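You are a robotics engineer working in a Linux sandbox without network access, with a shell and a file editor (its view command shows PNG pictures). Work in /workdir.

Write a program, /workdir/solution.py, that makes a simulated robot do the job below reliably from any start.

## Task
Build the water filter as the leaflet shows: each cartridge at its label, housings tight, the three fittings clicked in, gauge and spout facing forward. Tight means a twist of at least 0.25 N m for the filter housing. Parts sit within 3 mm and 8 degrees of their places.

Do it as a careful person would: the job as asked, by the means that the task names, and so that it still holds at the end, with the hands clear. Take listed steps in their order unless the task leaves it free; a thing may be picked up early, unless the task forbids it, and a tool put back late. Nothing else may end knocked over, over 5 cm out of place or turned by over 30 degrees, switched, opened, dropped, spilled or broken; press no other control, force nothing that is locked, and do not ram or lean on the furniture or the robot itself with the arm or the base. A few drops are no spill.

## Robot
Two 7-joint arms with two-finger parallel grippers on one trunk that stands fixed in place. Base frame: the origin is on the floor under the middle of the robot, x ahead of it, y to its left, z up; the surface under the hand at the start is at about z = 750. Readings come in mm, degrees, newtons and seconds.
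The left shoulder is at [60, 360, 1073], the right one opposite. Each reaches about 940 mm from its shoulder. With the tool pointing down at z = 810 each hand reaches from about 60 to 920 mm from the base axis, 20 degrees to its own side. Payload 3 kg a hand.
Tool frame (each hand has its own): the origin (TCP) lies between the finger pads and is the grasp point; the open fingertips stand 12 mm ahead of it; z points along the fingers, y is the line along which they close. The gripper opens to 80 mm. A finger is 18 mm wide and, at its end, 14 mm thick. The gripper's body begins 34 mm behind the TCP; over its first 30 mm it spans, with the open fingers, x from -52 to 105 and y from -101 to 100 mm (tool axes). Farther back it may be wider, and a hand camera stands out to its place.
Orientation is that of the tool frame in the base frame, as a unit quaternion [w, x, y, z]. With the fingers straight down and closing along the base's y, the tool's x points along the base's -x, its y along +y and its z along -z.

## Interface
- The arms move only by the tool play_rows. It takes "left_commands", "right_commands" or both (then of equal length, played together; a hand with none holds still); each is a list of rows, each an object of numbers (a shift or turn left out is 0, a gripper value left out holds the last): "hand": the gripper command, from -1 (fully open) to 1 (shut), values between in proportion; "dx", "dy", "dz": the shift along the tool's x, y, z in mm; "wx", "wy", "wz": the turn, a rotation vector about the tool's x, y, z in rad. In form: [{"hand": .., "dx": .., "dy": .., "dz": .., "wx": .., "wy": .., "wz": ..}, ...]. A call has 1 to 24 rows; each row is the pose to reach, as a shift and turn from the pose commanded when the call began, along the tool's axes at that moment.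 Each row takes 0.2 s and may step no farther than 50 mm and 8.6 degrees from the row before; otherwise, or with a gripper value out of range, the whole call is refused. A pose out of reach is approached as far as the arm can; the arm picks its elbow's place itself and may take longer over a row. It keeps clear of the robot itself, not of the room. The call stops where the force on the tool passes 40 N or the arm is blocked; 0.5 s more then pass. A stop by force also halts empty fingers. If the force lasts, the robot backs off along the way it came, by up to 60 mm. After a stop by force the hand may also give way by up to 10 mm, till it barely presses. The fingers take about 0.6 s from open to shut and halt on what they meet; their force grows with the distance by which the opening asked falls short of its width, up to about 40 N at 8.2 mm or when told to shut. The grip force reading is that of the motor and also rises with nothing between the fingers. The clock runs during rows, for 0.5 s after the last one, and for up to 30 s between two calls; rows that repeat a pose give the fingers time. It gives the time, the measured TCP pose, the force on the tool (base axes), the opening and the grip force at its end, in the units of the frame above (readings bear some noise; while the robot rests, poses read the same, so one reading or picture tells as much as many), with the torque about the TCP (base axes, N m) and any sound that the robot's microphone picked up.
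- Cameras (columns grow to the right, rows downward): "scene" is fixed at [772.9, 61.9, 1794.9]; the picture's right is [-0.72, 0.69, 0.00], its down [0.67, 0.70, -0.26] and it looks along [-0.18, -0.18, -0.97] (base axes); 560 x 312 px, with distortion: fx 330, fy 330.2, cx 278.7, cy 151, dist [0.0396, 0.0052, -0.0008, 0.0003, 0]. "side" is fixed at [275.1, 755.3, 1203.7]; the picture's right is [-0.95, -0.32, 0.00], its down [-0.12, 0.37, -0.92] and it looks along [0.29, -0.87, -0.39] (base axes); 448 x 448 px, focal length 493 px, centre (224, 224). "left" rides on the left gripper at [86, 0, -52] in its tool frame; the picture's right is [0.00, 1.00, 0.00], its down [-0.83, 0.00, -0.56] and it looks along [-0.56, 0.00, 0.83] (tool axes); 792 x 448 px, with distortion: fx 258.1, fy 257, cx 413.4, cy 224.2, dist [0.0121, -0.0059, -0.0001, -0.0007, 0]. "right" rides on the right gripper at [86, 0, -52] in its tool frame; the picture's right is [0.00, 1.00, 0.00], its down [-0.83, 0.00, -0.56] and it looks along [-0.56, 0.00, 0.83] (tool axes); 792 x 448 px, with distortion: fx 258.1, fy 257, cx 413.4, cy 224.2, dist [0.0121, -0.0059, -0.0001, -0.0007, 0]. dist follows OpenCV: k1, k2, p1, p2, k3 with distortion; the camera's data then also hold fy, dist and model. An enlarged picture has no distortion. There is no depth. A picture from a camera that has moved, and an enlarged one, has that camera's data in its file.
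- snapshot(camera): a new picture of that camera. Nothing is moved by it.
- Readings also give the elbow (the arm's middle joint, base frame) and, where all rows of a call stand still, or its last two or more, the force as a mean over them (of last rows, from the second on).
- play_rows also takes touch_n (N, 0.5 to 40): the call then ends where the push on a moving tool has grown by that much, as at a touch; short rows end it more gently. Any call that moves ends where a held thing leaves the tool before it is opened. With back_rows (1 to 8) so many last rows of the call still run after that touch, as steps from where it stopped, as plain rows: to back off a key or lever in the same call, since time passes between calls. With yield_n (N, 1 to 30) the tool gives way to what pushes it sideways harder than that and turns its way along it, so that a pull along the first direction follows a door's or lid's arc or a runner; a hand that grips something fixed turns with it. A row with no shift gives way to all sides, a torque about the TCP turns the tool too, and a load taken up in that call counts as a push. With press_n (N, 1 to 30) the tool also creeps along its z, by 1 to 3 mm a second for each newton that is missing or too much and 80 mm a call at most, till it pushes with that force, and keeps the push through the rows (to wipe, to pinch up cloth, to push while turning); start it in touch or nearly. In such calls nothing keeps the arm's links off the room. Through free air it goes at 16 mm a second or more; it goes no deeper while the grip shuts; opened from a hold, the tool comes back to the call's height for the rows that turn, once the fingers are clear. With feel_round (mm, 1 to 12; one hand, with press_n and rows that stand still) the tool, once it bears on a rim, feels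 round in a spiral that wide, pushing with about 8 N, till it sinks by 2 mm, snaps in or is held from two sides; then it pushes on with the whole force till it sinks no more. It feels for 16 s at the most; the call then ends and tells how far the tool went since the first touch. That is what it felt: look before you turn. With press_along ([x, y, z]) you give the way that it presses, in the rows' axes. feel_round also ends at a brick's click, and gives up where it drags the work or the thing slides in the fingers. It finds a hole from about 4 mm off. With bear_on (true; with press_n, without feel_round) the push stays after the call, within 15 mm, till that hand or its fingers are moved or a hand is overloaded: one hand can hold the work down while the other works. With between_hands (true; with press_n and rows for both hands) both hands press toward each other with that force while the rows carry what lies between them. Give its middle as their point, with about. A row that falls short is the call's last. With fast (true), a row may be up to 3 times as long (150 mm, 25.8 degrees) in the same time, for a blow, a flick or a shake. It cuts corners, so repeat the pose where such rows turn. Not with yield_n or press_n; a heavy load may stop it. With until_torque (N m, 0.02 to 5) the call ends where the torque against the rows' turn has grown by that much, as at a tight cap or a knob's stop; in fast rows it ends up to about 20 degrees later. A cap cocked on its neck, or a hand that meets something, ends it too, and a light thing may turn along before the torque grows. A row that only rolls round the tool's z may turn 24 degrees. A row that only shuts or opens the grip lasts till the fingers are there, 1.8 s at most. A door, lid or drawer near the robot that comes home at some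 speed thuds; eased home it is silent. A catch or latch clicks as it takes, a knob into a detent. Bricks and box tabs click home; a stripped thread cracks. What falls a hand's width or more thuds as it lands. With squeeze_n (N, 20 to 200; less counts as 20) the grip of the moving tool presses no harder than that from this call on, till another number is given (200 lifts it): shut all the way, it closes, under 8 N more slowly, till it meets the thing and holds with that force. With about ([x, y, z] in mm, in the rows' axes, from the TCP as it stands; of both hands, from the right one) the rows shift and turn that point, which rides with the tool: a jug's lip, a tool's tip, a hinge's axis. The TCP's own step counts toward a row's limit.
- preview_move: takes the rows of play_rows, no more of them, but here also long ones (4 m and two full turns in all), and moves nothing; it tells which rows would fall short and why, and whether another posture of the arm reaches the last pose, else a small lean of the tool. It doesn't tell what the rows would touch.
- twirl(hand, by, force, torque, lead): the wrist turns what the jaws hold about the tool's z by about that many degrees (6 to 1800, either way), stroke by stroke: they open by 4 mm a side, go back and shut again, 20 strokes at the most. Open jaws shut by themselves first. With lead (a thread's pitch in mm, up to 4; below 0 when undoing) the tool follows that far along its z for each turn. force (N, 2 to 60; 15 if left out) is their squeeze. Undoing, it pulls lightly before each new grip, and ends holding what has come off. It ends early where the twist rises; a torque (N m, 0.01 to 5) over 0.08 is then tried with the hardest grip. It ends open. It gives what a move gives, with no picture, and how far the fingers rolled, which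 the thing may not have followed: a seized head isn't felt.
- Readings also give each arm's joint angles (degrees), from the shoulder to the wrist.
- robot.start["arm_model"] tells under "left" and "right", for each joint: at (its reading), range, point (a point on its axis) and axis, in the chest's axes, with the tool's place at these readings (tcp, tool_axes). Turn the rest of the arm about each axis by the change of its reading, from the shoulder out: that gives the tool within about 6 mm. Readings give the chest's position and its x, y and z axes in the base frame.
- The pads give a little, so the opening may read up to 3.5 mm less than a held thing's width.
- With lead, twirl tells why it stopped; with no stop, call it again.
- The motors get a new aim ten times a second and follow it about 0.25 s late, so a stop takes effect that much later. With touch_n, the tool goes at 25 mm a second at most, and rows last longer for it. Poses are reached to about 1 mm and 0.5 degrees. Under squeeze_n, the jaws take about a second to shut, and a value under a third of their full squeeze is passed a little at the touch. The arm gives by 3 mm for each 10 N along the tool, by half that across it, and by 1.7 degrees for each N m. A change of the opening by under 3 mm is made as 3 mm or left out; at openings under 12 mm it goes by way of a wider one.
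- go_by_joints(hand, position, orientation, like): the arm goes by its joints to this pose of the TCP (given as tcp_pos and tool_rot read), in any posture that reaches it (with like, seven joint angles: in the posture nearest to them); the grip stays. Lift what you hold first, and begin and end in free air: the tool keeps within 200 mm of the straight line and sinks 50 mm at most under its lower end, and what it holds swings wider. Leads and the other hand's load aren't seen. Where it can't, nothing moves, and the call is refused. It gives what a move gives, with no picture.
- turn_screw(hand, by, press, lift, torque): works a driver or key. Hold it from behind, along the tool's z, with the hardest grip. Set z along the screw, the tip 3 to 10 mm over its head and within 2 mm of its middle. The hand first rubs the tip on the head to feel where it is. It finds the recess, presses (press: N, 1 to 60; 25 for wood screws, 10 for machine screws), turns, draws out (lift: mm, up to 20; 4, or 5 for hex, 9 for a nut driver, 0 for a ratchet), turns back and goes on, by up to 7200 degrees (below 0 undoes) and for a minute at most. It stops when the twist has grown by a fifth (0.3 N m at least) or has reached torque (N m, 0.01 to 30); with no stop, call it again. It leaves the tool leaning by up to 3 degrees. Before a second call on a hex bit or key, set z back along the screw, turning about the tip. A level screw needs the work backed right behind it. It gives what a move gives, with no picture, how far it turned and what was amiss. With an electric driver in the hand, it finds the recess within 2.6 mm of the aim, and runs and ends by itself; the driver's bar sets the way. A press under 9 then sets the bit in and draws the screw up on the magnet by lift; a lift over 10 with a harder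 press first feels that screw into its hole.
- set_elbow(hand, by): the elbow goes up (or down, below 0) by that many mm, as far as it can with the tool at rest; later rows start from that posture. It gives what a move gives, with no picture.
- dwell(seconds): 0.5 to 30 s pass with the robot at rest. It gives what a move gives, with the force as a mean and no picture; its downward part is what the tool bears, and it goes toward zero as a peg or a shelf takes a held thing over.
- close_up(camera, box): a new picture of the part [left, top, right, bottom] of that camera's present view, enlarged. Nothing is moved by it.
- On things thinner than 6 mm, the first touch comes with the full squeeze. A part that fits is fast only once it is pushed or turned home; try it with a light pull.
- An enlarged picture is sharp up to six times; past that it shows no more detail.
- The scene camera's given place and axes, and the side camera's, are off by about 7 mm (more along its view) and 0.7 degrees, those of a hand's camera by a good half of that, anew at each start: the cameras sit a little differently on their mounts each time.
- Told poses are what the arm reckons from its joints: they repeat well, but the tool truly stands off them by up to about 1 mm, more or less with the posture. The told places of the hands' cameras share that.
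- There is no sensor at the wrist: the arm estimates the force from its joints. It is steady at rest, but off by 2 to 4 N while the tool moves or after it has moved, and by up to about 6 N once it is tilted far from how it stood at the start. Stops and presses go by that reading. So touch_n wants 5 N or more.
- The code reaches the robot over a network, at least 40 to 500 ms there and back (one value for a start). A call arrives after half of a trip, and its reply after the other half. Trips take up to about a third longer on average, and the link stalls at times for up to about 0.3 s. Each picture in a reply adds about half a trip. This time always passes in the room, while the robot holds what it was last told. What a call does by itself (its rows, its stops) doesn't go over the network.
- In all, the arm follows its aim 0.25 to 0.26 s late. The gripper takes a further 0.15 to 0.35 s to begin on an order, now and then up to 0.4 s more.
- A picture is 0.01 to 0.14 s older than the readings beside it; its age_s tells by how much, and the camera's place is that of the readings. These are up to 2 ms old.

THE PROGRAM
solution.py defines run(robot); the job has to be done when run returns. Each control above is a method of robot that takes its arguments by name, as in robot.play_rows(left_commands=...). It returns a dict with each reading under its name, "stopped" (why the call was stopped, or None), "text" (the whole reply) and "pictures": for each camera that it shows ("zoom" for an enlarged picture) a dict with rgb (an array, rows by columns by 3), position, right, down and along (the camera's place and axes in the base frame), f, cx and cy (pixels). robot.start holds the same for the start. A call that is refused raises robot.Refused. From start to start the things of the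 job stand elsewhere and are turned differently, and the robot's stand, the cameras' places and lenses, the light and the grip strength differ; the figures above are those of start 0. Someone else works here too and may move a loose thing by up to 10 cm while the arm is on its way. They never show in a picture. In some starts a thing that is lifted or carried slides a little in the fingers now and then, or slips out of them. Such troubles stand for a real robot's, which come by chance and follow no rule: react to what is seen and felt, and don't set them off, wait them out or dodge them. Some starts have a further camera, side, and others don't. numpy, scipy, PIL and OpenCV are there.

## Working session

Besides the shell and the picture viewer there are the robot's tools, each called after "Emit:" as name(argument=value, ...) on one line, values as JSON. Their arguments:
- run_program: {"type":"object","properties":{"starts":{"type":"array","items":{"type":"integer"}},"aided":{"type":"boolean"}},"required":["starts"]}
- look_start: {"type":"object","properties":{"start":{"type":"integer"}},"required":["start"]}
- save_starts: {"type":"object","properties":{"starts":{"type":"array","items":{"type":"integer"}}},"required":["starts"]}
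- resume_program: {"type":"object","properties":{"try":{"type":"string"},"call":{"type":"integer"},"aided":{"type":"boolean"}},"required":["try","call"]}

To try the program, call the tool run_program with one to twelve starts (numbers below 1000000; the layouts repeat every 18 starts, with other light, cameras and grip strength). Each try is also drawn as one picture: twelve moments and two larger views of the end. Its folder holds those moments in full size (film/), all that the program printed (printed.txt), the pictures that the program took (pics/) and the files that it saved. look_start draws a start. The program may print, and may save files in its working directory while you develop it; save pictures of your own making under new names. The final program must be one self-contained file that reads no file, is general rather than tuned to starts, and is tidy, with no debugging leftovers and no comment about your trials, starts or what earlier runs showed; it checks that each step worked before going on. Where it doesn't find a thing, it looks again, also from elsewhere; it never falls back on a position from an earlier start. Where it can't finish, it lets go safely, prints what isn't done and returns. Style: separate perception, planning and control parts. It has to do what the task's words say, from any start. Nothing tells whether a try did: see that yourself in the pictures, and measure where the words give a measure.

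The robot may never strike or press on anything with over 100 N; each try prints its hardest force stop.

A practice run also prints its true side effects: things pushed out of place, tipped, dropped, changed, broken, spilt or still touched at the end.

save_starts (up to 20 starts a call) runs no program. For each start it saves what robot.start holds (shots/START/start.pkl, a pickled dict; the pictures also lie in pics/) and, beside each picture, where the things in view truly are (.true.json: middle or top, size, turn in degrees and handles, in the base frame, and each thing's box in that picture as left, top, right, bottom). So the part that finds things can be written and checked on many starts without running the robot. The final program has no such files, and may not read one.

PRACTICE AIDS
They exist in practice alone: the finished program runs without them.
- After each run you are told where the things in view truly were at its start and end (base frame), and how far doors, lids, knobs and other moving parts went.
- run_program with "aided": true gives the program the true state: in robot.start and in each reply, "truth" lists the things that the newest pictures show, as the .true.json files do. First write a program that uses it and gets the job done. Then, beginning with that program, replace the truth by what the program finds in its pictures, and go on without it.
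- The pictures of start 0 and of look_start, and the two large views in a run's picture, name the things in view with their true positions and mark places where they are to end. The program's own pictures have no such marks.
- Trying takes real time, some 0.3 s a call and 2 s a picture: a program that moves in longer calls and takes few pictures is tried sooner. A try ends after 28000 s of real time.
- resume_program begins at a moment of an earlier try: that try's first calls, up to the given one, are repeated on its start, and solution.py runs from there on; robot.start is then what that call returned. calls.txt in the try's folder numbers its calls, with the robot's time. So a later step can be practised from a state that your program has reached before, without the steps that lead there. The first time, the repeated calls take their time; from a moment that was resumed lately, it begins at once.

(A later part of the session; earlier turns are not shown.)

View /workdir/pics/scenes_a.png

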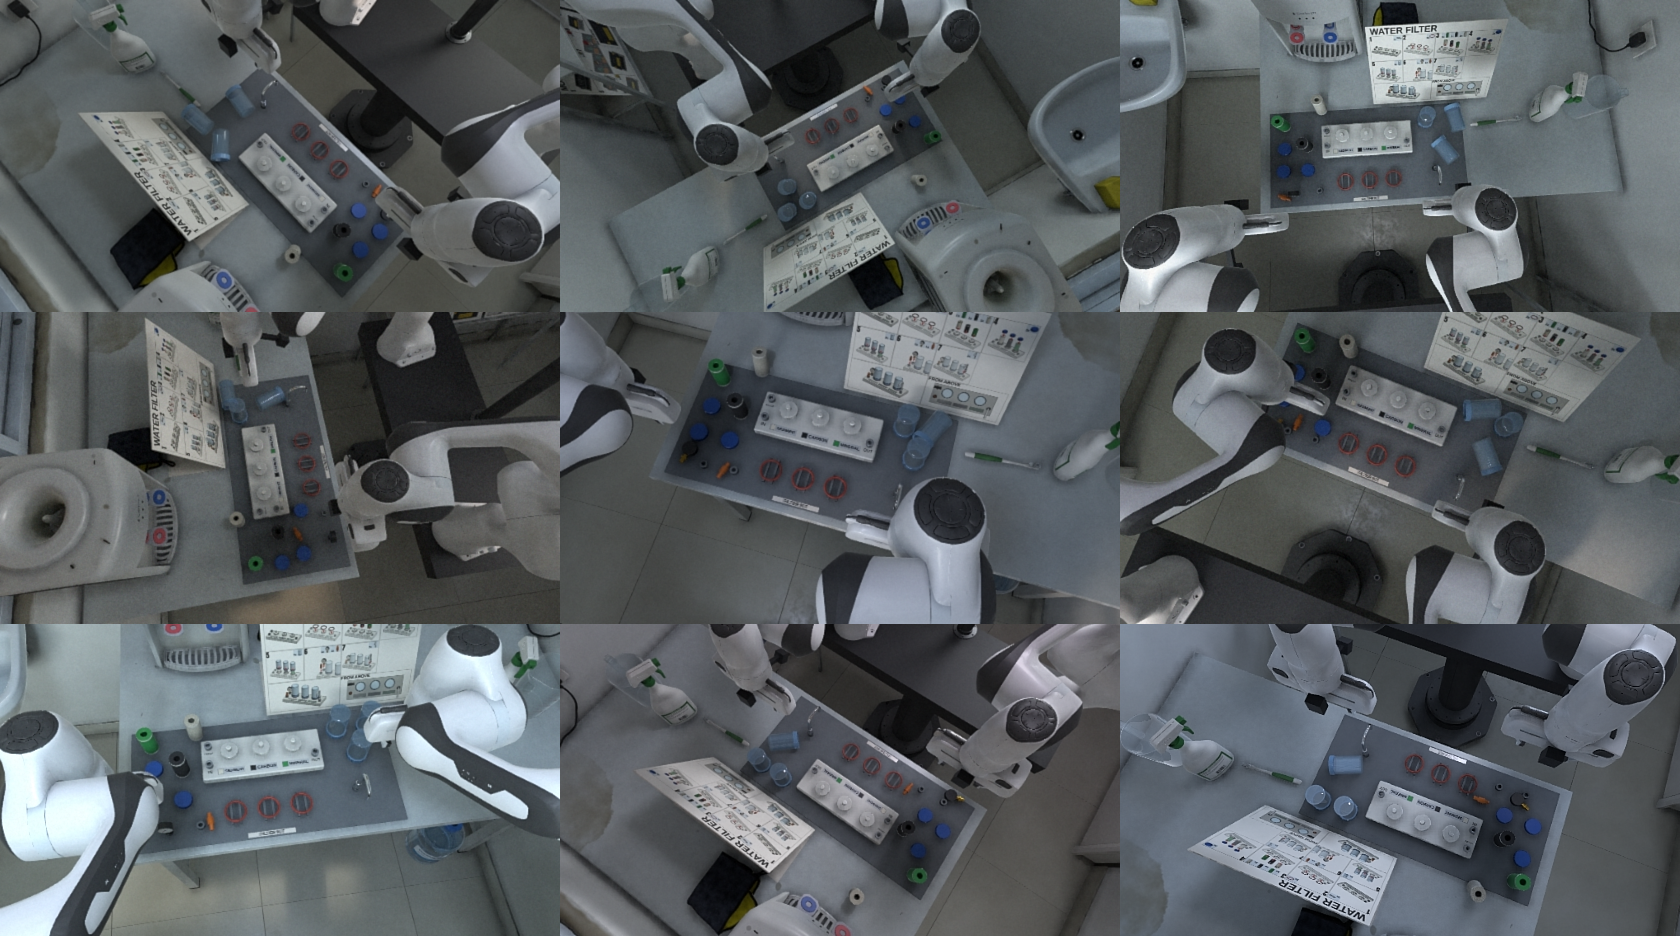

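View /workdir/pics/scenes_b.png

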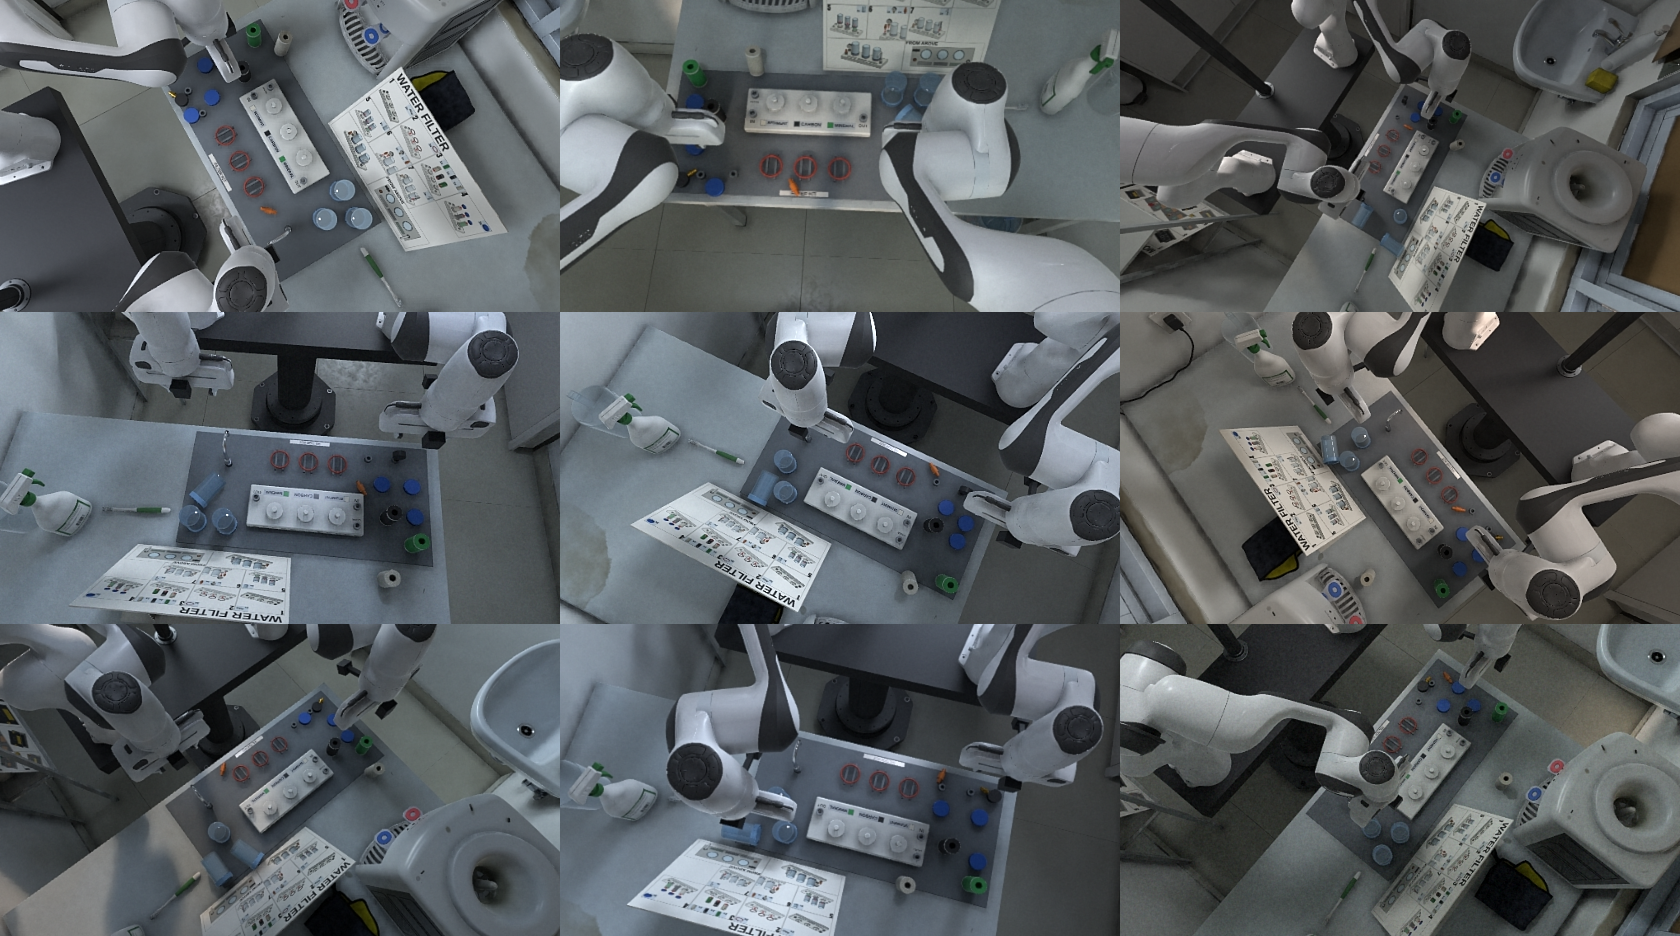

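```bash
cd /workdir; python3 -c "
import json
for s in range(8,18):
    seen={}
    for c in ['scene','right','left','side']:
        try: d=json.load(open(f'shots/{s}/pics/000_{c}.true.json'))
        except: continue
        for e in d['things']:
            seen[(e['name'],tuple(e['centre']))]=e
    print('--',s)
    for k in sorted(seen):
        e=seen[k]
        print('  ',e['name'][:14],e['centre'],e.get('yaw'),e.get('tilt'), e.get('size') if e['name'][:8] in ('filter b','filter k','leaflet','old toot') else '')
" | sed 's/\.0//g'
python3 -c "
import pickle
for s in range(18):
    d=pickle.load(open(f'/workdir/shots/{s}/start.pkl','rb'))
    p=d['pictures']['left']
    print(s,d['left_tcp_pos'],d['right_tcp_pos'],d['left_tool_rot'],d['chest position'],p['f'],p['cx'],p['cy'],p['rgb'].shape,list(d['pictures']))
"
cat > solution.py <<'E'
import numpy as np
from PIL import Image
def run(robot):
    r=robot.close_up(camera='right',box=[270,230,570,440])
    print(r.keys(), r['text'])
    print({k:v for k,v in r['pictures']['zoom'].items() if k!='rgb'}, r['pictures']['zoom']['rgb'].shape)
    r=robot.close_up(camera='right',box=[420,330,560,420])
    r=robot.close_up(camera='right',box=[280,330,420,420])
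    r=robot.close_up(camera='right',box=[410,240,550,345])
    r=robot.close_up(camera='right',box=[300,240,440,345])
    r=robot.close_up(camera='left',box=[80,110,350,220])
    r=robot.close_up(camera='left',box=[140,0,290,90])
    r=robot.close_up(camera='left',box=[300,0,460,120])
    r=robot.close_up(camera='side',box=[130,190,280,320])
    r=robot.close_up(camera='side',box=[20,240,250,400])
    r=robot.close_up(camera='side',box=[150,160,300,250])
E
```

```text
-- 8
   carbon cartrid [716, 291, 793] -9 0 
   end cap [645, 280, 761] -90 0 
   end cap [645, 365, 761] -90 0 
   end cap [744, 362, 761] 119 0 
   filter housing [678, -206, 783] 113 90 
   filter housing [800, -235, 802] -90 0 
   filter housing [800, -150, 802] -90 0 
   hose connector [627, 203, 763] -9 92 
   mineral cartri [810, 360, 793] -90 0 
   pressure gauge [592, 311, 763] -25 91 
   sealing ring [595, -20, 765] -90 0 
   sealing ring [595, 65, 765] -90 0 
   sealing ring [595, 150, 765] -90 0 
   sediment cartr [874, 263, 791] 127 11 
   spout [592, -170, 815] -90 1 
   spray bottle t [780, -558, 975] None None 
-- 9
   carbon cartrid [680, 230, 793] -90 0 
   end cap [489, 201, 761] -154 0 
   end cap [566, 219, 761] 128 0 
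   end cap [595, 315, 761] -90 0 
   filter base [692, 15, 783] -90 0 [320, 117, 56]
   filter housing [670, -242, 802] -90 0 
   filter housing [750, -285, 802] -90 0 
   filter housing [750, -200, 802] -90 0 
   hose connector [548, -148, 763] 34 92 
   mineral cartri [760, 310, 793] -90 0 
   pressure gauge [480, 266, 763] 28 91 
   sealing ring [545, -70, 765] -90 0 
   sealing ring [545, 15, 765] -90 0 
   sealing ring [545, 100, 765] -90 0 
   sediment cartr [822, 248, 791] 177 12 
   spout [542, -220, 815] -90 1 
-- 10
   carbon cartrid [720, 198, 793] -2 0 
   end cap [536, 183, 761] -1 0 
   end cap [639, 246, 761] 13 0 
   end cap [759, 264, 761] 24 0 
   filter housing [713, -308, 783] -133 90 
   filter housing [800, -335, 802] -90 0 
   filter housing [800, -250, 802] -90 0 
   hose connector [544, -10, 763] -49 92 
   mineral cartri [826, 263, 793] 172 0 
   old toothbrush [780, -510, 758] -86 0 [190, 15, 17]
   pressure gauge [559, 257, 763] -141 91 
   sealing ring [595, -120, 765] -90 0 
   sealing ring [595, -35, 765] -90 0 
   sealing ring [595, 50, 765] -90 0 
   sediment cartr [872, 114, 791] -90 12 
   spout [592, -270, 815] -90 1 
-- 11
   carbon cartrid [630, 230, 793] -90 0 
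   end cap [545, 230, 761] -90 0 
   end cap [547, 299, 761] 132 0 
   end cap [625, 310, 761] -90 0 
   filter housing [559, -277, 783] -91 90 
   filter housing [700, -200, 802] -90 0 
   filter housing [727, -319, 782] -1 91 
   filter kit boa [590, 15, 759] -90 0 [700, 340, 19]
   hose connector [541, 170, 763] 101 92 
   mineral cartri [710, 310, 793] -90 0 
   pressure gauge [465, 270, 787] -90 0 
   sealing ring [495, -70, 765] -90 0 
   sealing ring [495, 15, 765] -90 0 
   sealing ring [495, 100, 765] -90 0 
   sediment cartr [776, 194, 791] 78 10 
   spout [492, -220, 815] -90 1 
-- 12
   carbon cartrid [742, 294, 793] 118 0 
   end cap [645, 280, 761] -90 0 
   end cap [645, 365, 761] -90 0 
   end cap [732, 370, 761] 0 0 
   filter housing [709, -213, 783] 145 90 
   filter housing [800, -235, 802] -90 0 
   filter housing [800, -150, 802] -90 0 
   filter kit boa [690, 65, 759] -90 0 [700, 340, 19]
   hose connector [662, 221, 763] -48 92 
   mineral cartri [810, 360, 793] -90 0 
   pressure gauge [565, 320, 787] -90 0 
   sealing ring [595, -20, 765] -90 0 
   sealing ring [595, 65, 765] -90 0 
   sealing ring [595, 150, 765] -90 0 
   sediment cartr [905, 286, 788] 30 0 
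   spout [592, -170, 815] -90 1 
-- 13
   carbon cartrid [598, 274, 793] -113 0 
   end cap [528, 296, 761] 5 0 
   end cap [545, 365, 761] -90 0 
   end cap [604, 362, 761] 0 0 
   filter base [641, 65, 783] -90 0 [320, 117, 56]
   filter housing [620, -192, 802] -90 0 
   filter housing [700, -150, 802] -90 0 
   filter housing [715, -218, 783] -179 90 
   hose connector [436, 219, 763] -45 92 
   mineral cartri [727, 368, 793] -65 0 
   pressure gauge [465, 320, 787] -90 0 
   sealing ring [495, -20, 765] -90 0 
   sealing ring [495, 65, 765] -90 0 
   sealing ring [495, 150, 765] -90 0 
   sediment cartr [770, 275, 792] -78 14 
   spout [492, -170, 815] -90 1 
-- 14
   carbon cartrid [630, 230, 793] -90 0 
   end cap [545, 230, 761] -90 0 
   end cap [545, 315, 761] -90 0 
   end cap [625, 310, 761] -90 0 
   filter housing [620, -242, 802] -90 0 
   filter housing [700, -200, 802] -90 0 
   filter housing [731, -281, 783] -118 90 
   hose connector [503, 157, 763] 51 92 
   mineral cartri [710, 310, 793] -90 0 
   pressure gauge [472, 301, 763] 54 91 
   sealing ring [495, -70, 765] -90 0 
   sealing ring [495, 15, 765] -90 0 
   sealing ring [495, 100, 765] -90 0 
   sediment cartr [877, 142, 788] -54 0 
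   spout [492, -220, 815] -90 1 
   spray bottle t [680, -608, 975] None None 
-- 15
   carbon cartrid [630, 180, 793] -90 0 
   end cap [474, 188, 761] -2 0 
   end cap [545, 265, 761] -90 0 
   end cap [625, 260, 761] -90 0 
   filter housing [620, -292, 802] -90 0 
   filter housing [699, -366, 783] 180 90 
   filter housing [723, -266, 783] -163 90 
   hose connector [443, -158, 763] 30 92 
   mineral cartri [692, 264, 793] -72 0 
   pressure gauge [465, 264, 763] 16 91 
   red hot water  [954, 151, 950] None None 
   sealing ring [495, -120, 765] -90 0 
   sealing ring [495, -35, 765] -90 0 
   sealing ring [495, 50, 765] -90 0 
   sediment cartr [779, 230, 790] -123 9 
   spout [492, -270, 815] -90 1 
-- 16
   carbon cartrid [630, 330, 793] -90 0 
   end cap [529, 406, 761] -42 0 
   end cap [530, 299, 761] 150 0 
   end cap [647, 420, 761] -64 0 
   filter housing [620, -142, 802] -90 0 
   filter housing [700, -100, 802] -90 0 
   filter housing [727, -219, 782] -89 91 
   hose connector [438, 282, 763] 85 92 
   leaflet [870, -125, 883] -90 0 [420, 193, 265]
   mineral cartri [710, 410, 793] -90 0 
   pressure gauge [456, 423, 763] 160 91 
   sealing ring [495, 30, 765] -90 0 
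   sealing ring [495, 115, 765] -90 0 
   sealing ring [495, 200, 765] -90 0 
   sediment cartr [754, 239, 793] -148 0 
   spout [492, -120, 815] -90 1 
-- 17
   carbon cartrid [630, 280, 793] -90 0 
   end cap [545, 280, 761] -90 0 
   end cap [545, 365, 761] -90 0 
   end cap [625, 343, 761] -118 0 
   filter housing [620, -192, 802] -90 0 
   filter housing [700, -235, 802] -90 0 
   filter housing [700, -150, 802] -90 0 
   hose connector [494, 371, 763] 62 92 
   leaflet [870, -175, 883] -90 0 [420, 193, 265]
   mineral cartri [710, 360, 793] -90 0 
   pressure gauge [447, 305, 763] 1 91 
   sealing ring [495, -20, 765] -90 0 
   sealing ring [495, 65, 765] -90 0 
   sealing ring [495, 150, 765] -90 0 
   sediment cartr [854, 179, 788] 159 0 
   spout [492, -170, 815] -90 1 
0 [577.2, 242.3, 1101.3] [542.8, -284.8, 1106.9] [-0.001, 0.001, 1.0, 0.001] [0.1, -0.0, 1072.9] 258.1 413.4 224.2 (448, 792, 3) ['scene', 'right', 'left', 'side']
1 [558.9, 149.8, 1070.5] [530.2, -317.2, 1075.7] [0.0, 0.0, 1.0, 0.0] [-0.0, 0.1, 1072.9] 258.1 413.4 224.2 (448, 792, 3) ['scene', 'right', 'left', 'side']
2 [497.7, 216.4, 1109.9] [500.5, -286.4, 1035.6] [0.001, 0.001, 1.0, 0.0] [0.0, -0.2, 1073.0] 258.1 413.4 224.2 (448, 792, 3) ['scene', 'right', 'left', 'side']
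3 [459.7, 272.0, 1030.9] [644.3, -144.4, 1080.8] [0.0, 0.0, 1.0, 0.0] [0.0, 0.2, 1073.1] 258.1 413.4 224.2 (448, 792, 3) ['scene', 'right', 'left', 'side']
4 [616.8, 312.9, 1041.8] [493.4, -240.5, 1100.8] [-0.001, 0.0, 1.0, 0.0] [0.0, 0.1, 1073.0] 258.1 413.4 224.2 (448, 792, 3) ['scene', 'right', 'left', 'side']
5 [634.4, 169.8, 1022.0] [529.2, -303.0, 1044.1] [0.0, 0.001, 1.0, 0.0] [-0.1, -0.1, 1072.9] 258.1 413.4 224.2 (448, 792, 3) ['scene', 'right', 'left', 'side']
6 [581.4, 357.1, 1045.3] [657.9, -223.0, 1034.4] [0.0, 0.0, 1.0, 0.0] [0.1, -0.1, 1073.0] 258.1 413.4 224.2 (448, 792, 3) ['scene', 'right', 'left', 'side']
7 [481.9, 217.9, 1057.4] [592.3, -292.4, 1036.3] [0.0, 0.0, 1.0, 0.0] [0.1, -0.0, 1072.8] 258.1 413.4 224.2 (448, 792, 3) ['scene', 'right', 'left', 'side']
8 [566.4, 237.5, 1104.2] [629.0, -208.8, 1108.5] [0.001, 0.001, 1.0, 0.0] [-0.1, -0.1, 1072.9] 258.1 413.4 224.2 (448, 792, 3) ['scene', 'right', 'left', 'side']
9 [629.1, 220.8, 1042.9] [480.4, -220.9, 1027.8] [0.0, 0.001, 1.0, 0.0] [-0.0, 0.0, 1072.8] 258.1 413.4 224.2 (448, 792, 3) ['scene', 'right', 'left', 'side']
10 [544.6, 171.4, 1073.0] [567.3, -298.2, 1007.0] [0.0, 0.0, 1.0, 0.0] [0.1, -0.1, 1073.2] 258.1 413.4 224.2 (448, 792, 3) ['scene', 'right', 'left', 'side']
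11 [610.3, 223.1, 1050.9] [509.2, -191.2, 1018.6] [0.0, 0.0, 1.0, 0.0] [0.0, -0.0, 1072.9] 258.1 413.4 224.2 (448, 792, 3) ['scene', 'right', 'left', 'side']
12 [616.4, 290.9, 1040.6] [553.4, -223.3, 1055.8] [-0.001, 0.0, 1.0, 0.0] [-0.1, 0.1, 1073.0] 258.1 413.4 224.2 (448, 792, 3) ['scene', 'right', 'left', 'side']
13 [559.1, 349.2, 1038.6] [547.0, -124.9, 1055.3] [0.0, 0.0, 1.0, 0.0] [-0.1, -0.1, 1073.1] 258.1 413.4 224.2 (448, 792, 3) ['scene', 'right', 'left', 'side']
14 [565.3, 274.0, 1055.1] [601.6, -279.0, 1075.7] [0.0, 0.0, 1.0, 0.0] [0.1, 0.0, 1072.9] 258.1 413.4 224.2 (448, 792, 3) ['scene', 'right', 'left', 'side']
15 [667.9, 177.7, 1105.2] [464.2, -244.2, 1073.1] [0.0, 0.0, 1.0, 0.0] [0.2, 0.1, 1073.1] 258.1 413.4 224.2 (448, 792, 3) ['scene', 'right', 'left', 'side']
16 [467.6, 354.4, 1008.7] [674.6, -139.3, 1090.4] [-0.001, 0.001, 1.0, 0.0] [0.1, 0.2, 1073.1] 258.1 413.4 224.2 (448, 792, 3) ['scene', 'right', 'left', 'side']
17 [625.0, 305.4, 1080.2] [624.9, -121.2, 1001.3] [0.0, -0.001, 1.0, 0.0] [0.2, -0.0, 1073.0] 258.1 413.4 224.2 (448, 792, 3) ['scene', 'right', 'left', 'side']
```

Emit:
run_program(starts=[0], aided=true)

```text
start 0: the program ran to its end; ended at 2 s after 11 calls; force stops 0; side effects: none; picture: runs/002_start0/film.png
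truly, at the start (base frame, mm): sealing ring middle [495.0, 50.0, 765.0], turned -90.0 degrees; sediment cartridge middle [777.0, 129.0, 791.0], turned -172.0 degrees; end cap middle [625.0, 260.0, 761.0], turned -90.0 degrees; sealing ring middle [495.0, -35.0, 765.0], turned -90.0 degrees; carbon cartridge middle [630.0, 180.0, 793.0], turned -90.0 degrees; end cap middle [545.0, 265.0, 761.0], turned -90.0 degrees; sealing ring middle [495.0, -120.0, 765.0], turned -90.0 degrees; mineral cartridge middle [710.0, 260.0, 793.0], turned -90.0 degrees; end cap middle [545.0, 180.0, 761.0], turned -90.0 degrees; filter housing middle [713.0, -259.0, 783.0], turned -133.0 degrees; filter housing middle [710.0, -372.0, 782.0], turned -90.0 degrees; filter housing middle [570.0, -325.0, 783.0], turned 81.0 degrees; hose connector middle [462.0, 178.0, 763.0], turned -89.0 degrees; pressure gauge middle [480.0, 251.0, 763.0], turned 67.0 degrees; spout middle [492.0, -270.0, 815.0], turned -90.0 degrees; red hot water paddle middle [954.0, 151.0, 950.0], turned to -0.0 degrees (shut 0.0, open 20.0)
truly, at the end (base frame, mm): sealing ring middle [495.0, 50.0, 765.0], turned -90.0 degrees; sediment cartridge middle [777.0, 129.0, 791.0], turned -172.0 degrees; end cap middle [625.0, 260.0, 761.0], turned -90.0 degrees; sealing ring middle [495.0, -35.0, 765.0], turned -90.0 degrees; carbon cartridge middle [630.0, 180.0, 793.0], turned -90.0 degrees; end cap middle [545.0, 265.0, 761.0], turned -90.0 degrees; sealing ring middle [495.0, -120.0, 765.0], turned -90.0 degrees; mineral cartridge middle [710.0, 260.0, 793.0], turned -90.0 degrees; end cap middle [545.0, 180.0, 761.0], turned -90.0 degrees; filter housing middle [713.0, -259.0, 783.0], turned -133.0 degrees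; filter housing middle [710.0, -372.0, 782.0], turned -90.0 degrees; filter housing middle [570.0, -325.0, 783.0], turned 81.0 degrees; hose connector middle [462.0, 178.0, 763.0], turned -89.0 degrees; pressure gauge middle [480.0, 251.0, 763.0], turned 67.0 degrees; spout middle [492.0, -270.0, 815.0], turned -90.0 degrees; red hot water paddle middle [954.0, 151.0, 950.0], turned to -0.0 degrees (shut 0.0, open 20.0)
truly, parts that move: red hot water paddle turns from 0 (shut) to 20 (open) degrees: -0 at the start, -0 to -0 on the way, -0 at the end
dict_keys(['stopped', 'text', '2.13 times; it has an f, cx and cy of its own', 'truth', 'pictures']) 2.13 times; it has an f, cx and cy of its own
{'position': array([ 456.4, -283.7, 1160.3]), 'right': array([-2.e-04,  1.e+00, -3.e-04]), 'down': array([8.277e-01, 4.000e-04, 5.613e-01]), 'along': array([ 5.613e-01, -1.000e-04, -8.277e-01]), 'f': 549.8, 'cx': 381.6, 'cy': -12.5, 'age_s': 0.045} (447, 792, 3)
```

```bash
cd /workdir; ls -R runs/002_start0 | head -60; cat runs/002_start0/calls.txt
```

```text
runs/002_start0:
calls.txt
film
film.png
pics
printed.txt
solution.py

runs/002_start0/film:
00_0s.png
01_0s.png
02_0s.png
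03_0s.png
04_0s.png
05_0s.png
06_2s.png
07_2s.png
08_2s.png
09_2s.png
10_2s.png
11_2s.png

runs/002_start0/pics:
000_left.json
000_left.png
000_right.json
000_right.png
000_scene.json
000_scene.png
000_side.json
000_side.png
001_zoom.json
001_zoom.png
002_zoom.json
002_zoom.png
003_zoom.json
003_zoom.png
004_zoom.json
004_zoom.png
005_zoom.json
005_zoom.png
006_zoom.json
006_zoom.png
007_zoom.json
007_zoom.png
008_zoom.json
008_zoom.png
009_zoom.json
009_zoom.png
010_zoom.json
010_zoom.png
011_zoom.json
011_zoom.png
1 0.1 s close_up
2 0.3 s close_up
3 0.4 s close_up
4 0.6 s close_up
5 0.8 s close_up
6 0.9 s close_up
7 1.1 s close_up
8 1.3 s close_up
9 1.4 s close_up
10 1.6 s close_up
11 1.8 s close_up
```

View /workdir/runs/002_start0/film.png

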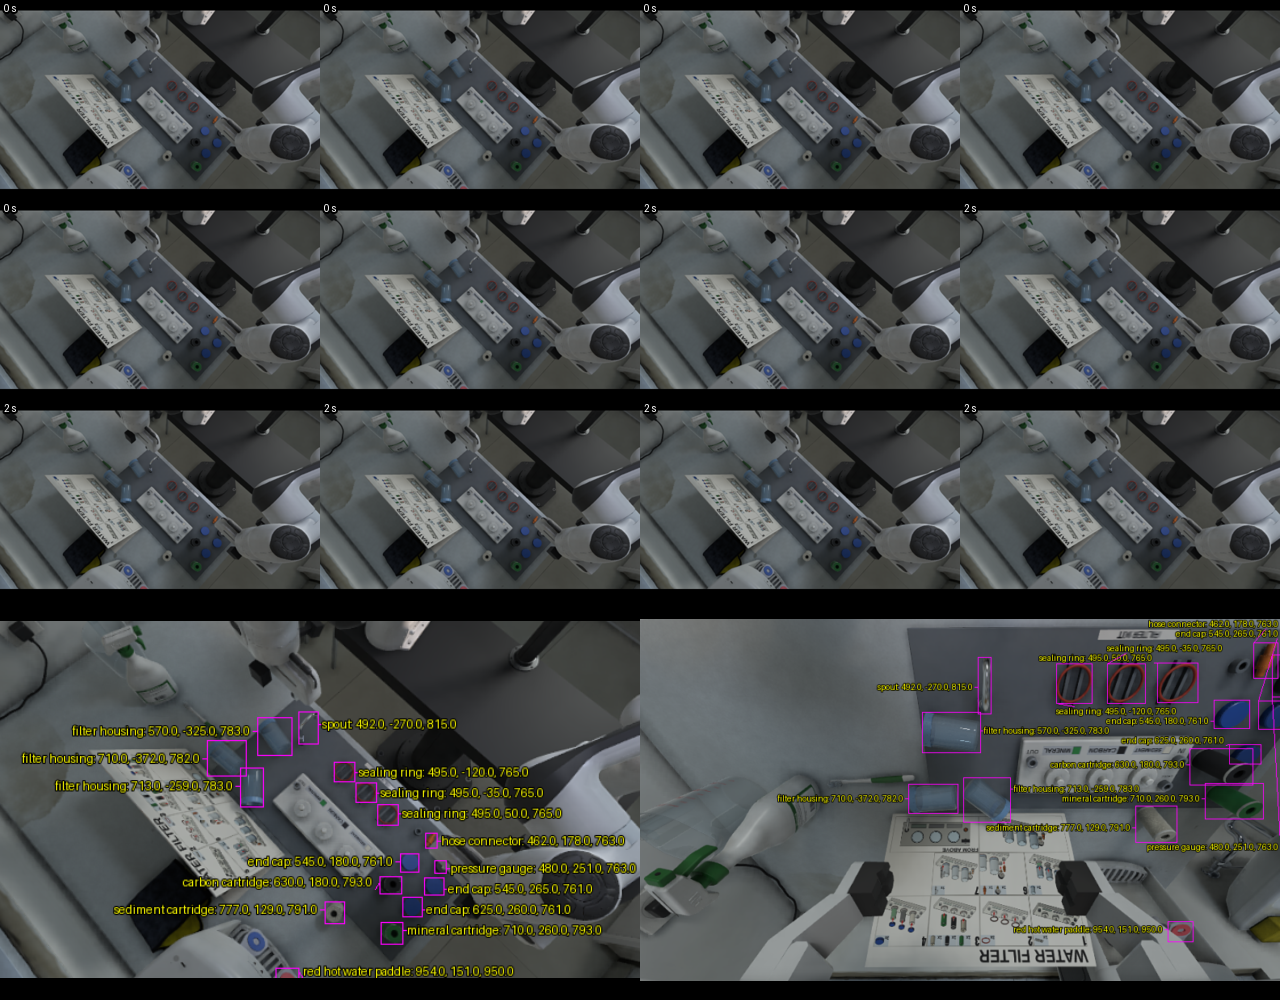

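```bash
cd /workdir; python3 -c "
from PIL import Image
d='runs/002_start0/pics/'
W=Image.new('RGB',(792*2,448*2))
for i,n in enumerate([2,3,4,5]):
    im=Image.open(d+f'{n:03d}_zoom.png').rotate(180); print(im.size)
    W.paste(im,((i%2)*792,(i//2)*448))
W.save('pics/leaf.png')
W=Image.new('RGB',(792*2,448*3))
for i,n in enumerate([6,7,8,9,10,11]):
    im=Image.open(d+f'{n:03d}_zoom.png'); print(im.size)
    if n<9: im=im.rotate(180)
    W.paste(im,((i%2)*792,(i//2)*448))
W.save('pics/parts.png')
"
```

```text
(792, 447)
(792, 447)
(792, 447)
(792, 447)
(792, 447)
(792, 447)
(792, 447)
(448, 448)
(448, 448)
(448, 448)
```

View /workdir/pics/leaf.png

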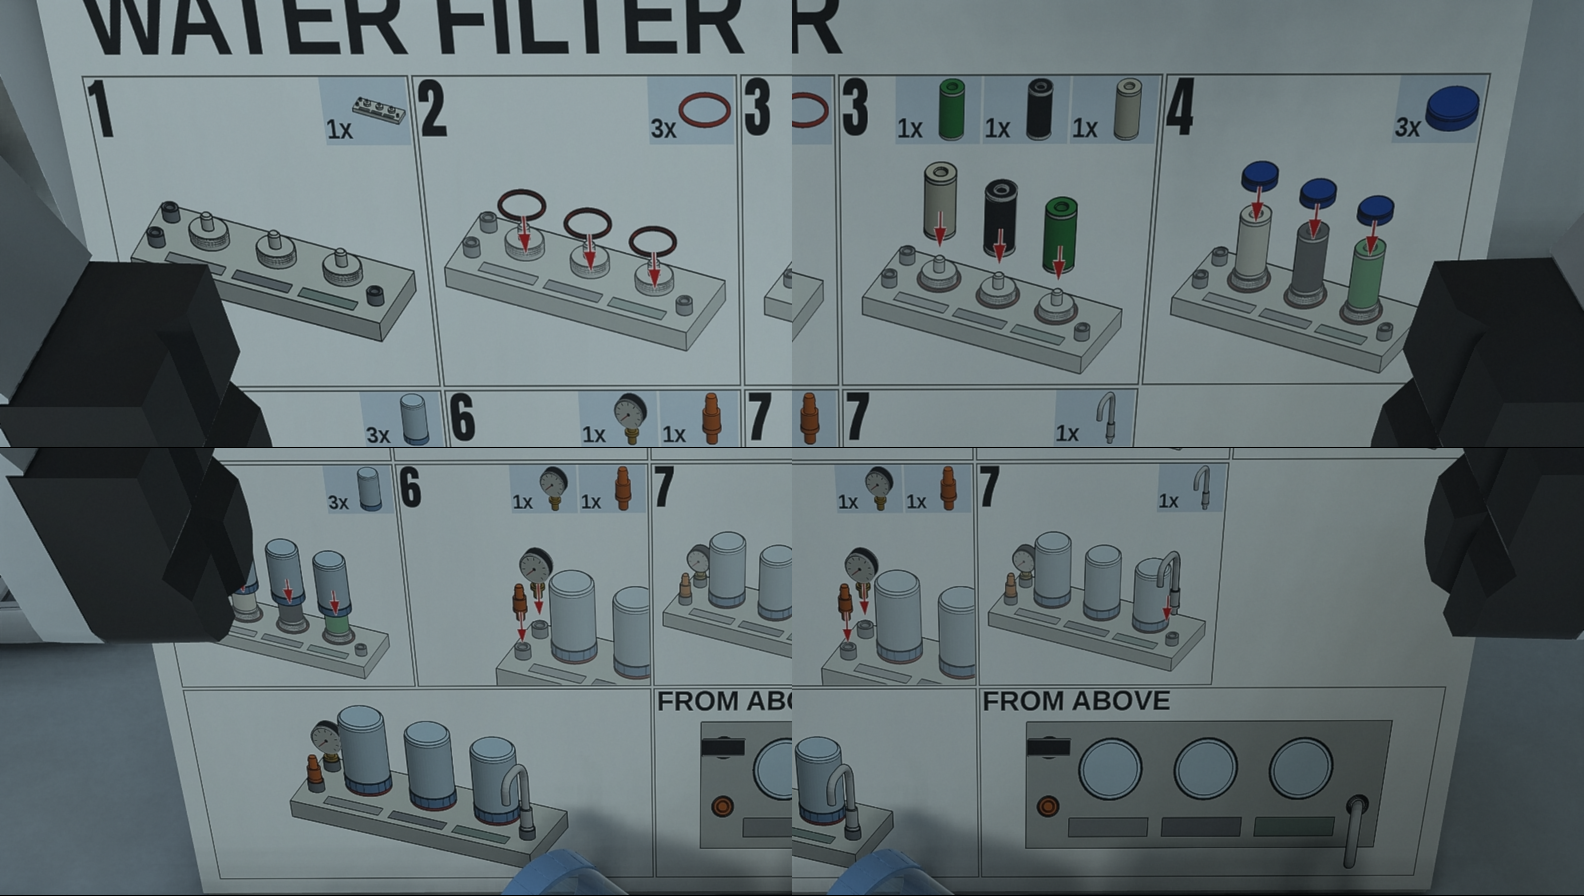

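View /workdir/pics/parts.png

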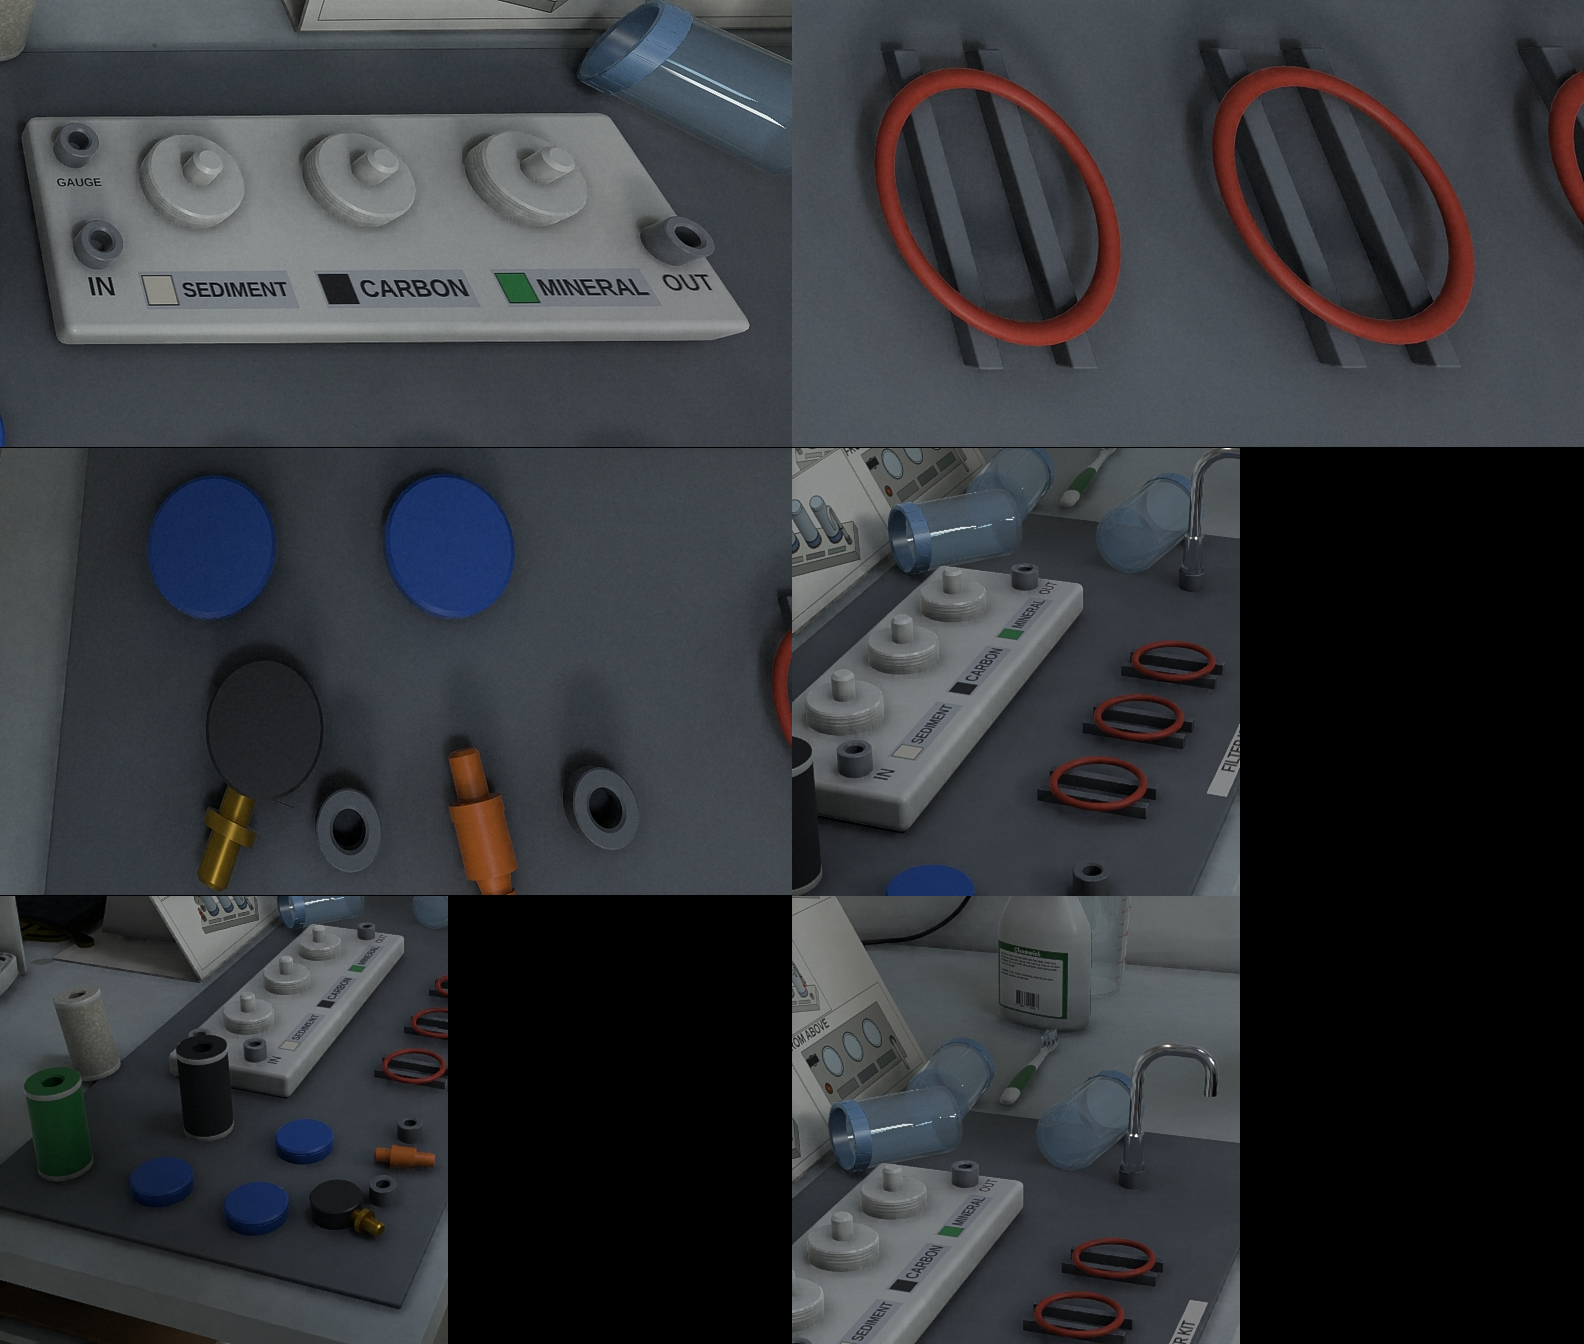

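```bash
cd /workdir; mkdir -p dev; cat > dev/lib0.py <<'E'
import time, math, pickle
import numpy as np, cv2
from scipy.spatial.transform import Rotation as Rot
def quat_R(q): return Rot.from_quat([q[1],q[2],q[3],q[0]]).as_matrix()
def rz(a): return Rot.from_euler('z',a,degrees=True).as_matrix()
def ry(a): return Rot.from_euler('y',a,degrees=True).as_matrix()
def rx(a): return Rot.from_euler('x',a,degrees=True).as_matrix()
DOWN=np.diag([-1.,1,-1])
class H:
    def __init__(s,robot,side):
        s.r=robot; s.side=side; s.take(robot.start)
    def take(s,rep):
        s.rep=rep; s.p=np.array(rep[s.side+'_tcp_pos']); s.R=quat_R(rep[s.side+'_tool_rot'])
    def go(s,p,R=None,hand=None,step=45,**kw):
        R=s.R if R is None else R
        while True:
            d=s.R.T@(np.array(p,float)-s.p); w=Rot.from_matrix(s.R.T@R).as_rotvec()
            n=max(1,math.ceil(np.linalg.norm(d)/step),math.ceil(np.degrees(np.linalg.norm(w))/8))
            rows=[]
            for i in range(1,min(n,24)+1):
                f=i/n; row=dict(zip(('dx','dy','dz','wx','wy','wz'),map(float,np.r_[d*f,w*f])))
                if hand is not None: row['hand']=hand
                rows.append(row)
            t=time.time()
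            rep=s.r.play_rows(**{s.side+'_commands':rows},**kw); s.take(rep)
            print('go',s.side,np.round(p,1),'->',s.p,'err',np.round(s.p-p,1),np.round(np.degrees(Rot.from_matrix(s.R.T@R).as_rotvec()),2),rep['stopped'],list(rep.get('pictures',{})),round(time.time()-t,1),rep['t'])
            if n<=24 or rep['stopped']: return rep
    def aim(s,target,dist,yaw,pitch):
        # pitch 0: optical axis straight down
        R=rz(yaw)@ry(-pitch)@ry(34.1)@DOWN
        along=R@np.array([-.561,0,.828]); c=np.array(target)-dist*along
        return s.go(c-R@np.array([86,0,-52]),R)
E
cat dev/lib0.py > solution.py; cat >> solution.py <<'E'
def run(robot):
    L=H(robot,'left'); R=H(robot,'right')
    r=L.go([620,60,950],DOWN)
    print(r['text']); print(list(r))
    t=time.time(); r=robot.snapshot(camera='left'); print(time.time()-t, r['text'], list(r))
    t=time.time(); r=robot.close_up(camera='left',box=[200,0,600,226]); print(time.time()-t)
    print(robot.preview_move(left_commands=[dict(dx=-300,dy=0,dz=100)])['text'])
    print(robot.preview_move(left_commands=[dict(dx=-190,dy=-45,dz=80)])['text'])
    print(robot.preview_move(left_commands=[dict(dx=-100,dy=0,dz=0,wz=2.5)])['text'])
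    print(robot.preview_move(left_commands=[dict(dx=-100,dy=0,dz=0)]))
    R.go([480,-420,1050],DOWN)
    for yaw,pitch in ((0,10),(0,40),(-60,40),(60,30),(-90,50)):
        L.aim([641,-35,790],230,yaw,pitch)
        robot.close_up(camera='left',box=[413-200,224-113,413+200,224+113])
    print([m for m in dir(robot) if not m.startswith('_')])
E
```

```text
(no output)
```

Emit:
run_program(starts=[0], aided=true)

```text
start 0: the program ran to its end; ended at 19 s after 18 calls; force stops 0; side effects: none; picture: runs/003_start0/film.png
truly, at the start (base frame, mm): sealing ring middle [495.0, 50.0, 765.0], turned -90.0 degrees; sediment cartridge middle [777.0, 129.0, 791.0], turned -172.0 degrees; end cap middle [625.0, 260.0, 761.0], turned -90.0 degrees; sealing ring middle [495.0, -35.0, 765.0], turned -90.0 degrees; carbon cartridge middle [630.0, 180.0, 793.0], turned -90.0 degrees; end cap middle [545.0, 265.0, 761.0], turned -90.0 degrees; sealing ring middle [495.0, -120.0, 765.0], turned -90.0 degrees; mineral cartridge middle [710.0, 260.0, 793.0], turned -90.0 degrees; end cap middle [545.0, 180.0, 761.0], turned -90.0 degrees; filter housing middle [713.0, -259.0, 783.0], turned -133.0 degrees; filter housing middle [710.0, -372.0, 782.0], turned -90.0 degrees; filter housing middle [570.0, -325.0, 783.0], turned 81.0 degrees; hose connector middle [462.0, 178.0, 763.0], turned -89.0 degrees; pressure gauge middle [480.0, 251.0, 763.0], turned 67.0 degrees; spout middle [492.0, -270.0, 815.0], turned -90.0 degrees; red hot water paddle middle [954.0, 151.0, 950.0], turned to -0.0 degrees (shut 0.0, open 20.0)
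truly, at the end (base frame, mm): sealing ring middle [495.0, 50.0, 765.0], turned -90.0 degrees; sediment cartridge middle [777.0, 129.0, 791.0], turned -172.0 degrees; end cap middle [625.0, 260.0, 761.0], turned -90.0 degrees; sealing ring middle [495.0, -35.0, 765.0], turned -90.0 degrees; carbon cartridge middle [630.0, 180.0, 793.0], turned -90.0 degrees; end cap middle [545.0, 265.0, 761.0], turned -90.0 degrees; sealing ring middle [495.0, -120.0, 765.0], turned -90.0 degrees; mineral cartridge middle [710.0, 260.0, 793.0], turned -90.0 degrees; end cap middle [545.0, 180.0, 761.0], turned -90.0 degrees; filter housing middle [713.0, -259.0, 783.0], turned -133.0 degrees; filter housing middle [710.0, -372.0, 782.0], turned -90.0 degrees; filter housing middle [570.0, -325.0, 783.0], turned 81.0 degrees; hose connector middle [462.0, 178.0, 763.0], turned -89.0 degrees; pressure gauge middle [480.0, 251.0, 763.0], turned 67.0 degrees; spout middle [492.0, -270.0, 815.0], turned -90.0 degrees; filter base middle [641.0, -35.0, 783.0], turned -90.0 degrees
truly, parts that move: red hot water paddle turns from 0 (shut) to 20 (open) degrees: -0 at the start, -0 to -0 on the way, -0 at the end
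0, -35.0, 765.0], 'size': [56.0, 56.0, 4.0], 'yaw': -90.0, 'tilt': 0, 'foot_top_z': [763.0, 767.0]}, {'name': 'carbon cartridge', 'centre': [630.0, 180.0, 793.0], 'size': [39.0, 39.0, 76.0], 'yaw': -90.0, 'tilt': 0, 'foot_top_z': [755.0, 831.0]}, {'name': 'end cap', 'centre': [545.0, 265.0, 761.0], 'size': [46.0, 46.0, 12.0], 'yaw': -90.0, 'tilt': 0, 'foot_top_z': [755.0, 767.0]}, {'name': 'sealing ring', 'centre': [495.0, -120.0, 765.0], 'size': [56.0, 56.0, 4.0], 'yaw': -90.0, 'tilt': 0, 'foot_top_z': [763.0, 767.0]}, {'name': 'mineral cartridge', 'centre': [710.0, 260.0, 793.0], 'size': [39.0, 39.0, 76.0], 'yaw': -90.0, 'tilt': 0, 'foot_top_z': [755.0, 831.0]}, {'name': 'end cap', 'centre': [545.0, 180.0, 761.0], 'size': [46.0, 46.0, 12.0], 'yaw': -90.0, 'tilt': 0, 'foot_top_z': [755.0, 767.0]}, {'name': 'filter housing', 'centre': [713.0, -259.0, 783.0], 'size': [56.0, 56.0, 95.0], 'yaw': -133.0, 'tilt': 90, 'foot_top_z': [755.0, 811.0]}, {'name': 'filter housing', 'centre': [710.0, -372.0, 782.0], 'size': [56.0, 56.0, 95.0], 'yaw': -90.0, 'tilt': 89, 'foot_top_z': [754.0, 810.0]}, {'name': 'filter housing', 'centre': [570.0, -325.0, 783.0], 'size': [56.0, 56.0, 95.0], 'yaw': 81.0, 'tilt': 90, 'foot_top_z': [755.0, 811.0]}, {'name': 'hose connector', 'centre': [462.0, 178.0, 763.0], 'size': [17.0, 17.0, 46.0], 'yaw': -89.0, 'tilt': 92, 'foot_top_z': [752.0, 774.0]}, {'name': 'pressure gauge', 'centre': [480.0, 251.0, 763.0], 'size': [38.0, 17.0, 62.0], 'yaw': 67.0, 'tilt': 91, 'foot_top_z': [754.0, 772.0]}, {'name': 'spout', 'centre': [492.0, -270.0, 815.0], 'size': [17.0, 70.0, 120.0], 'yaw': -90.0, 'tilt': 1, 'foot_top_z': [755.0, 876.0]}, {'name': 'filter base', 'centre': [641.0, -35.0, 783.0], 'size': [320.0, 117.0, 56.0], 'yaw': -90.0, 'tilt': 0, 'foot_top_z': [755.0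, 811.0]}], 'pictures': {}}
go right [ 480 -420 1050] -> [ 479.7 -419.9 1050. ] err [-0.3  0.1  0. ] [0.23 0.   0.11] None [] 1.4 4.0
go left [658.3 -35.  933.9] -> [658.3 -34.7 934.1] err [0.  0.3 0.2] [ 0.18  0.33 -0.31] None [] 1.3 5.5
go left [584.  -35.  923.3] -> [583.6 -35.2 924.1] err [-0.4 -0.2  0.8] [-0.1  -0.06  0.35] None [] 1.5 7.3
go left [612.5  14.4 923.3] -> [613.   14.5 922.7] err [ 0.5  0.1 -0.6] [-0.02 -0.2  -0.06] None [] 1.6 9.9
go left [624.5 -63.6 931.2] -> [624.8 -63.6 931.3] err [ 0.3 -0.   0.1] [-0.05 -0.17  0.06] None [] 3.4 14.1
go left [641.   44.3 911.4] -> [641.2  44.2 911.5] err [ 0.2 -0.1  0.1] [-0.21 -0.12 -0.3 ] None [] 3.9 18.7
['Refused', 'start']
```

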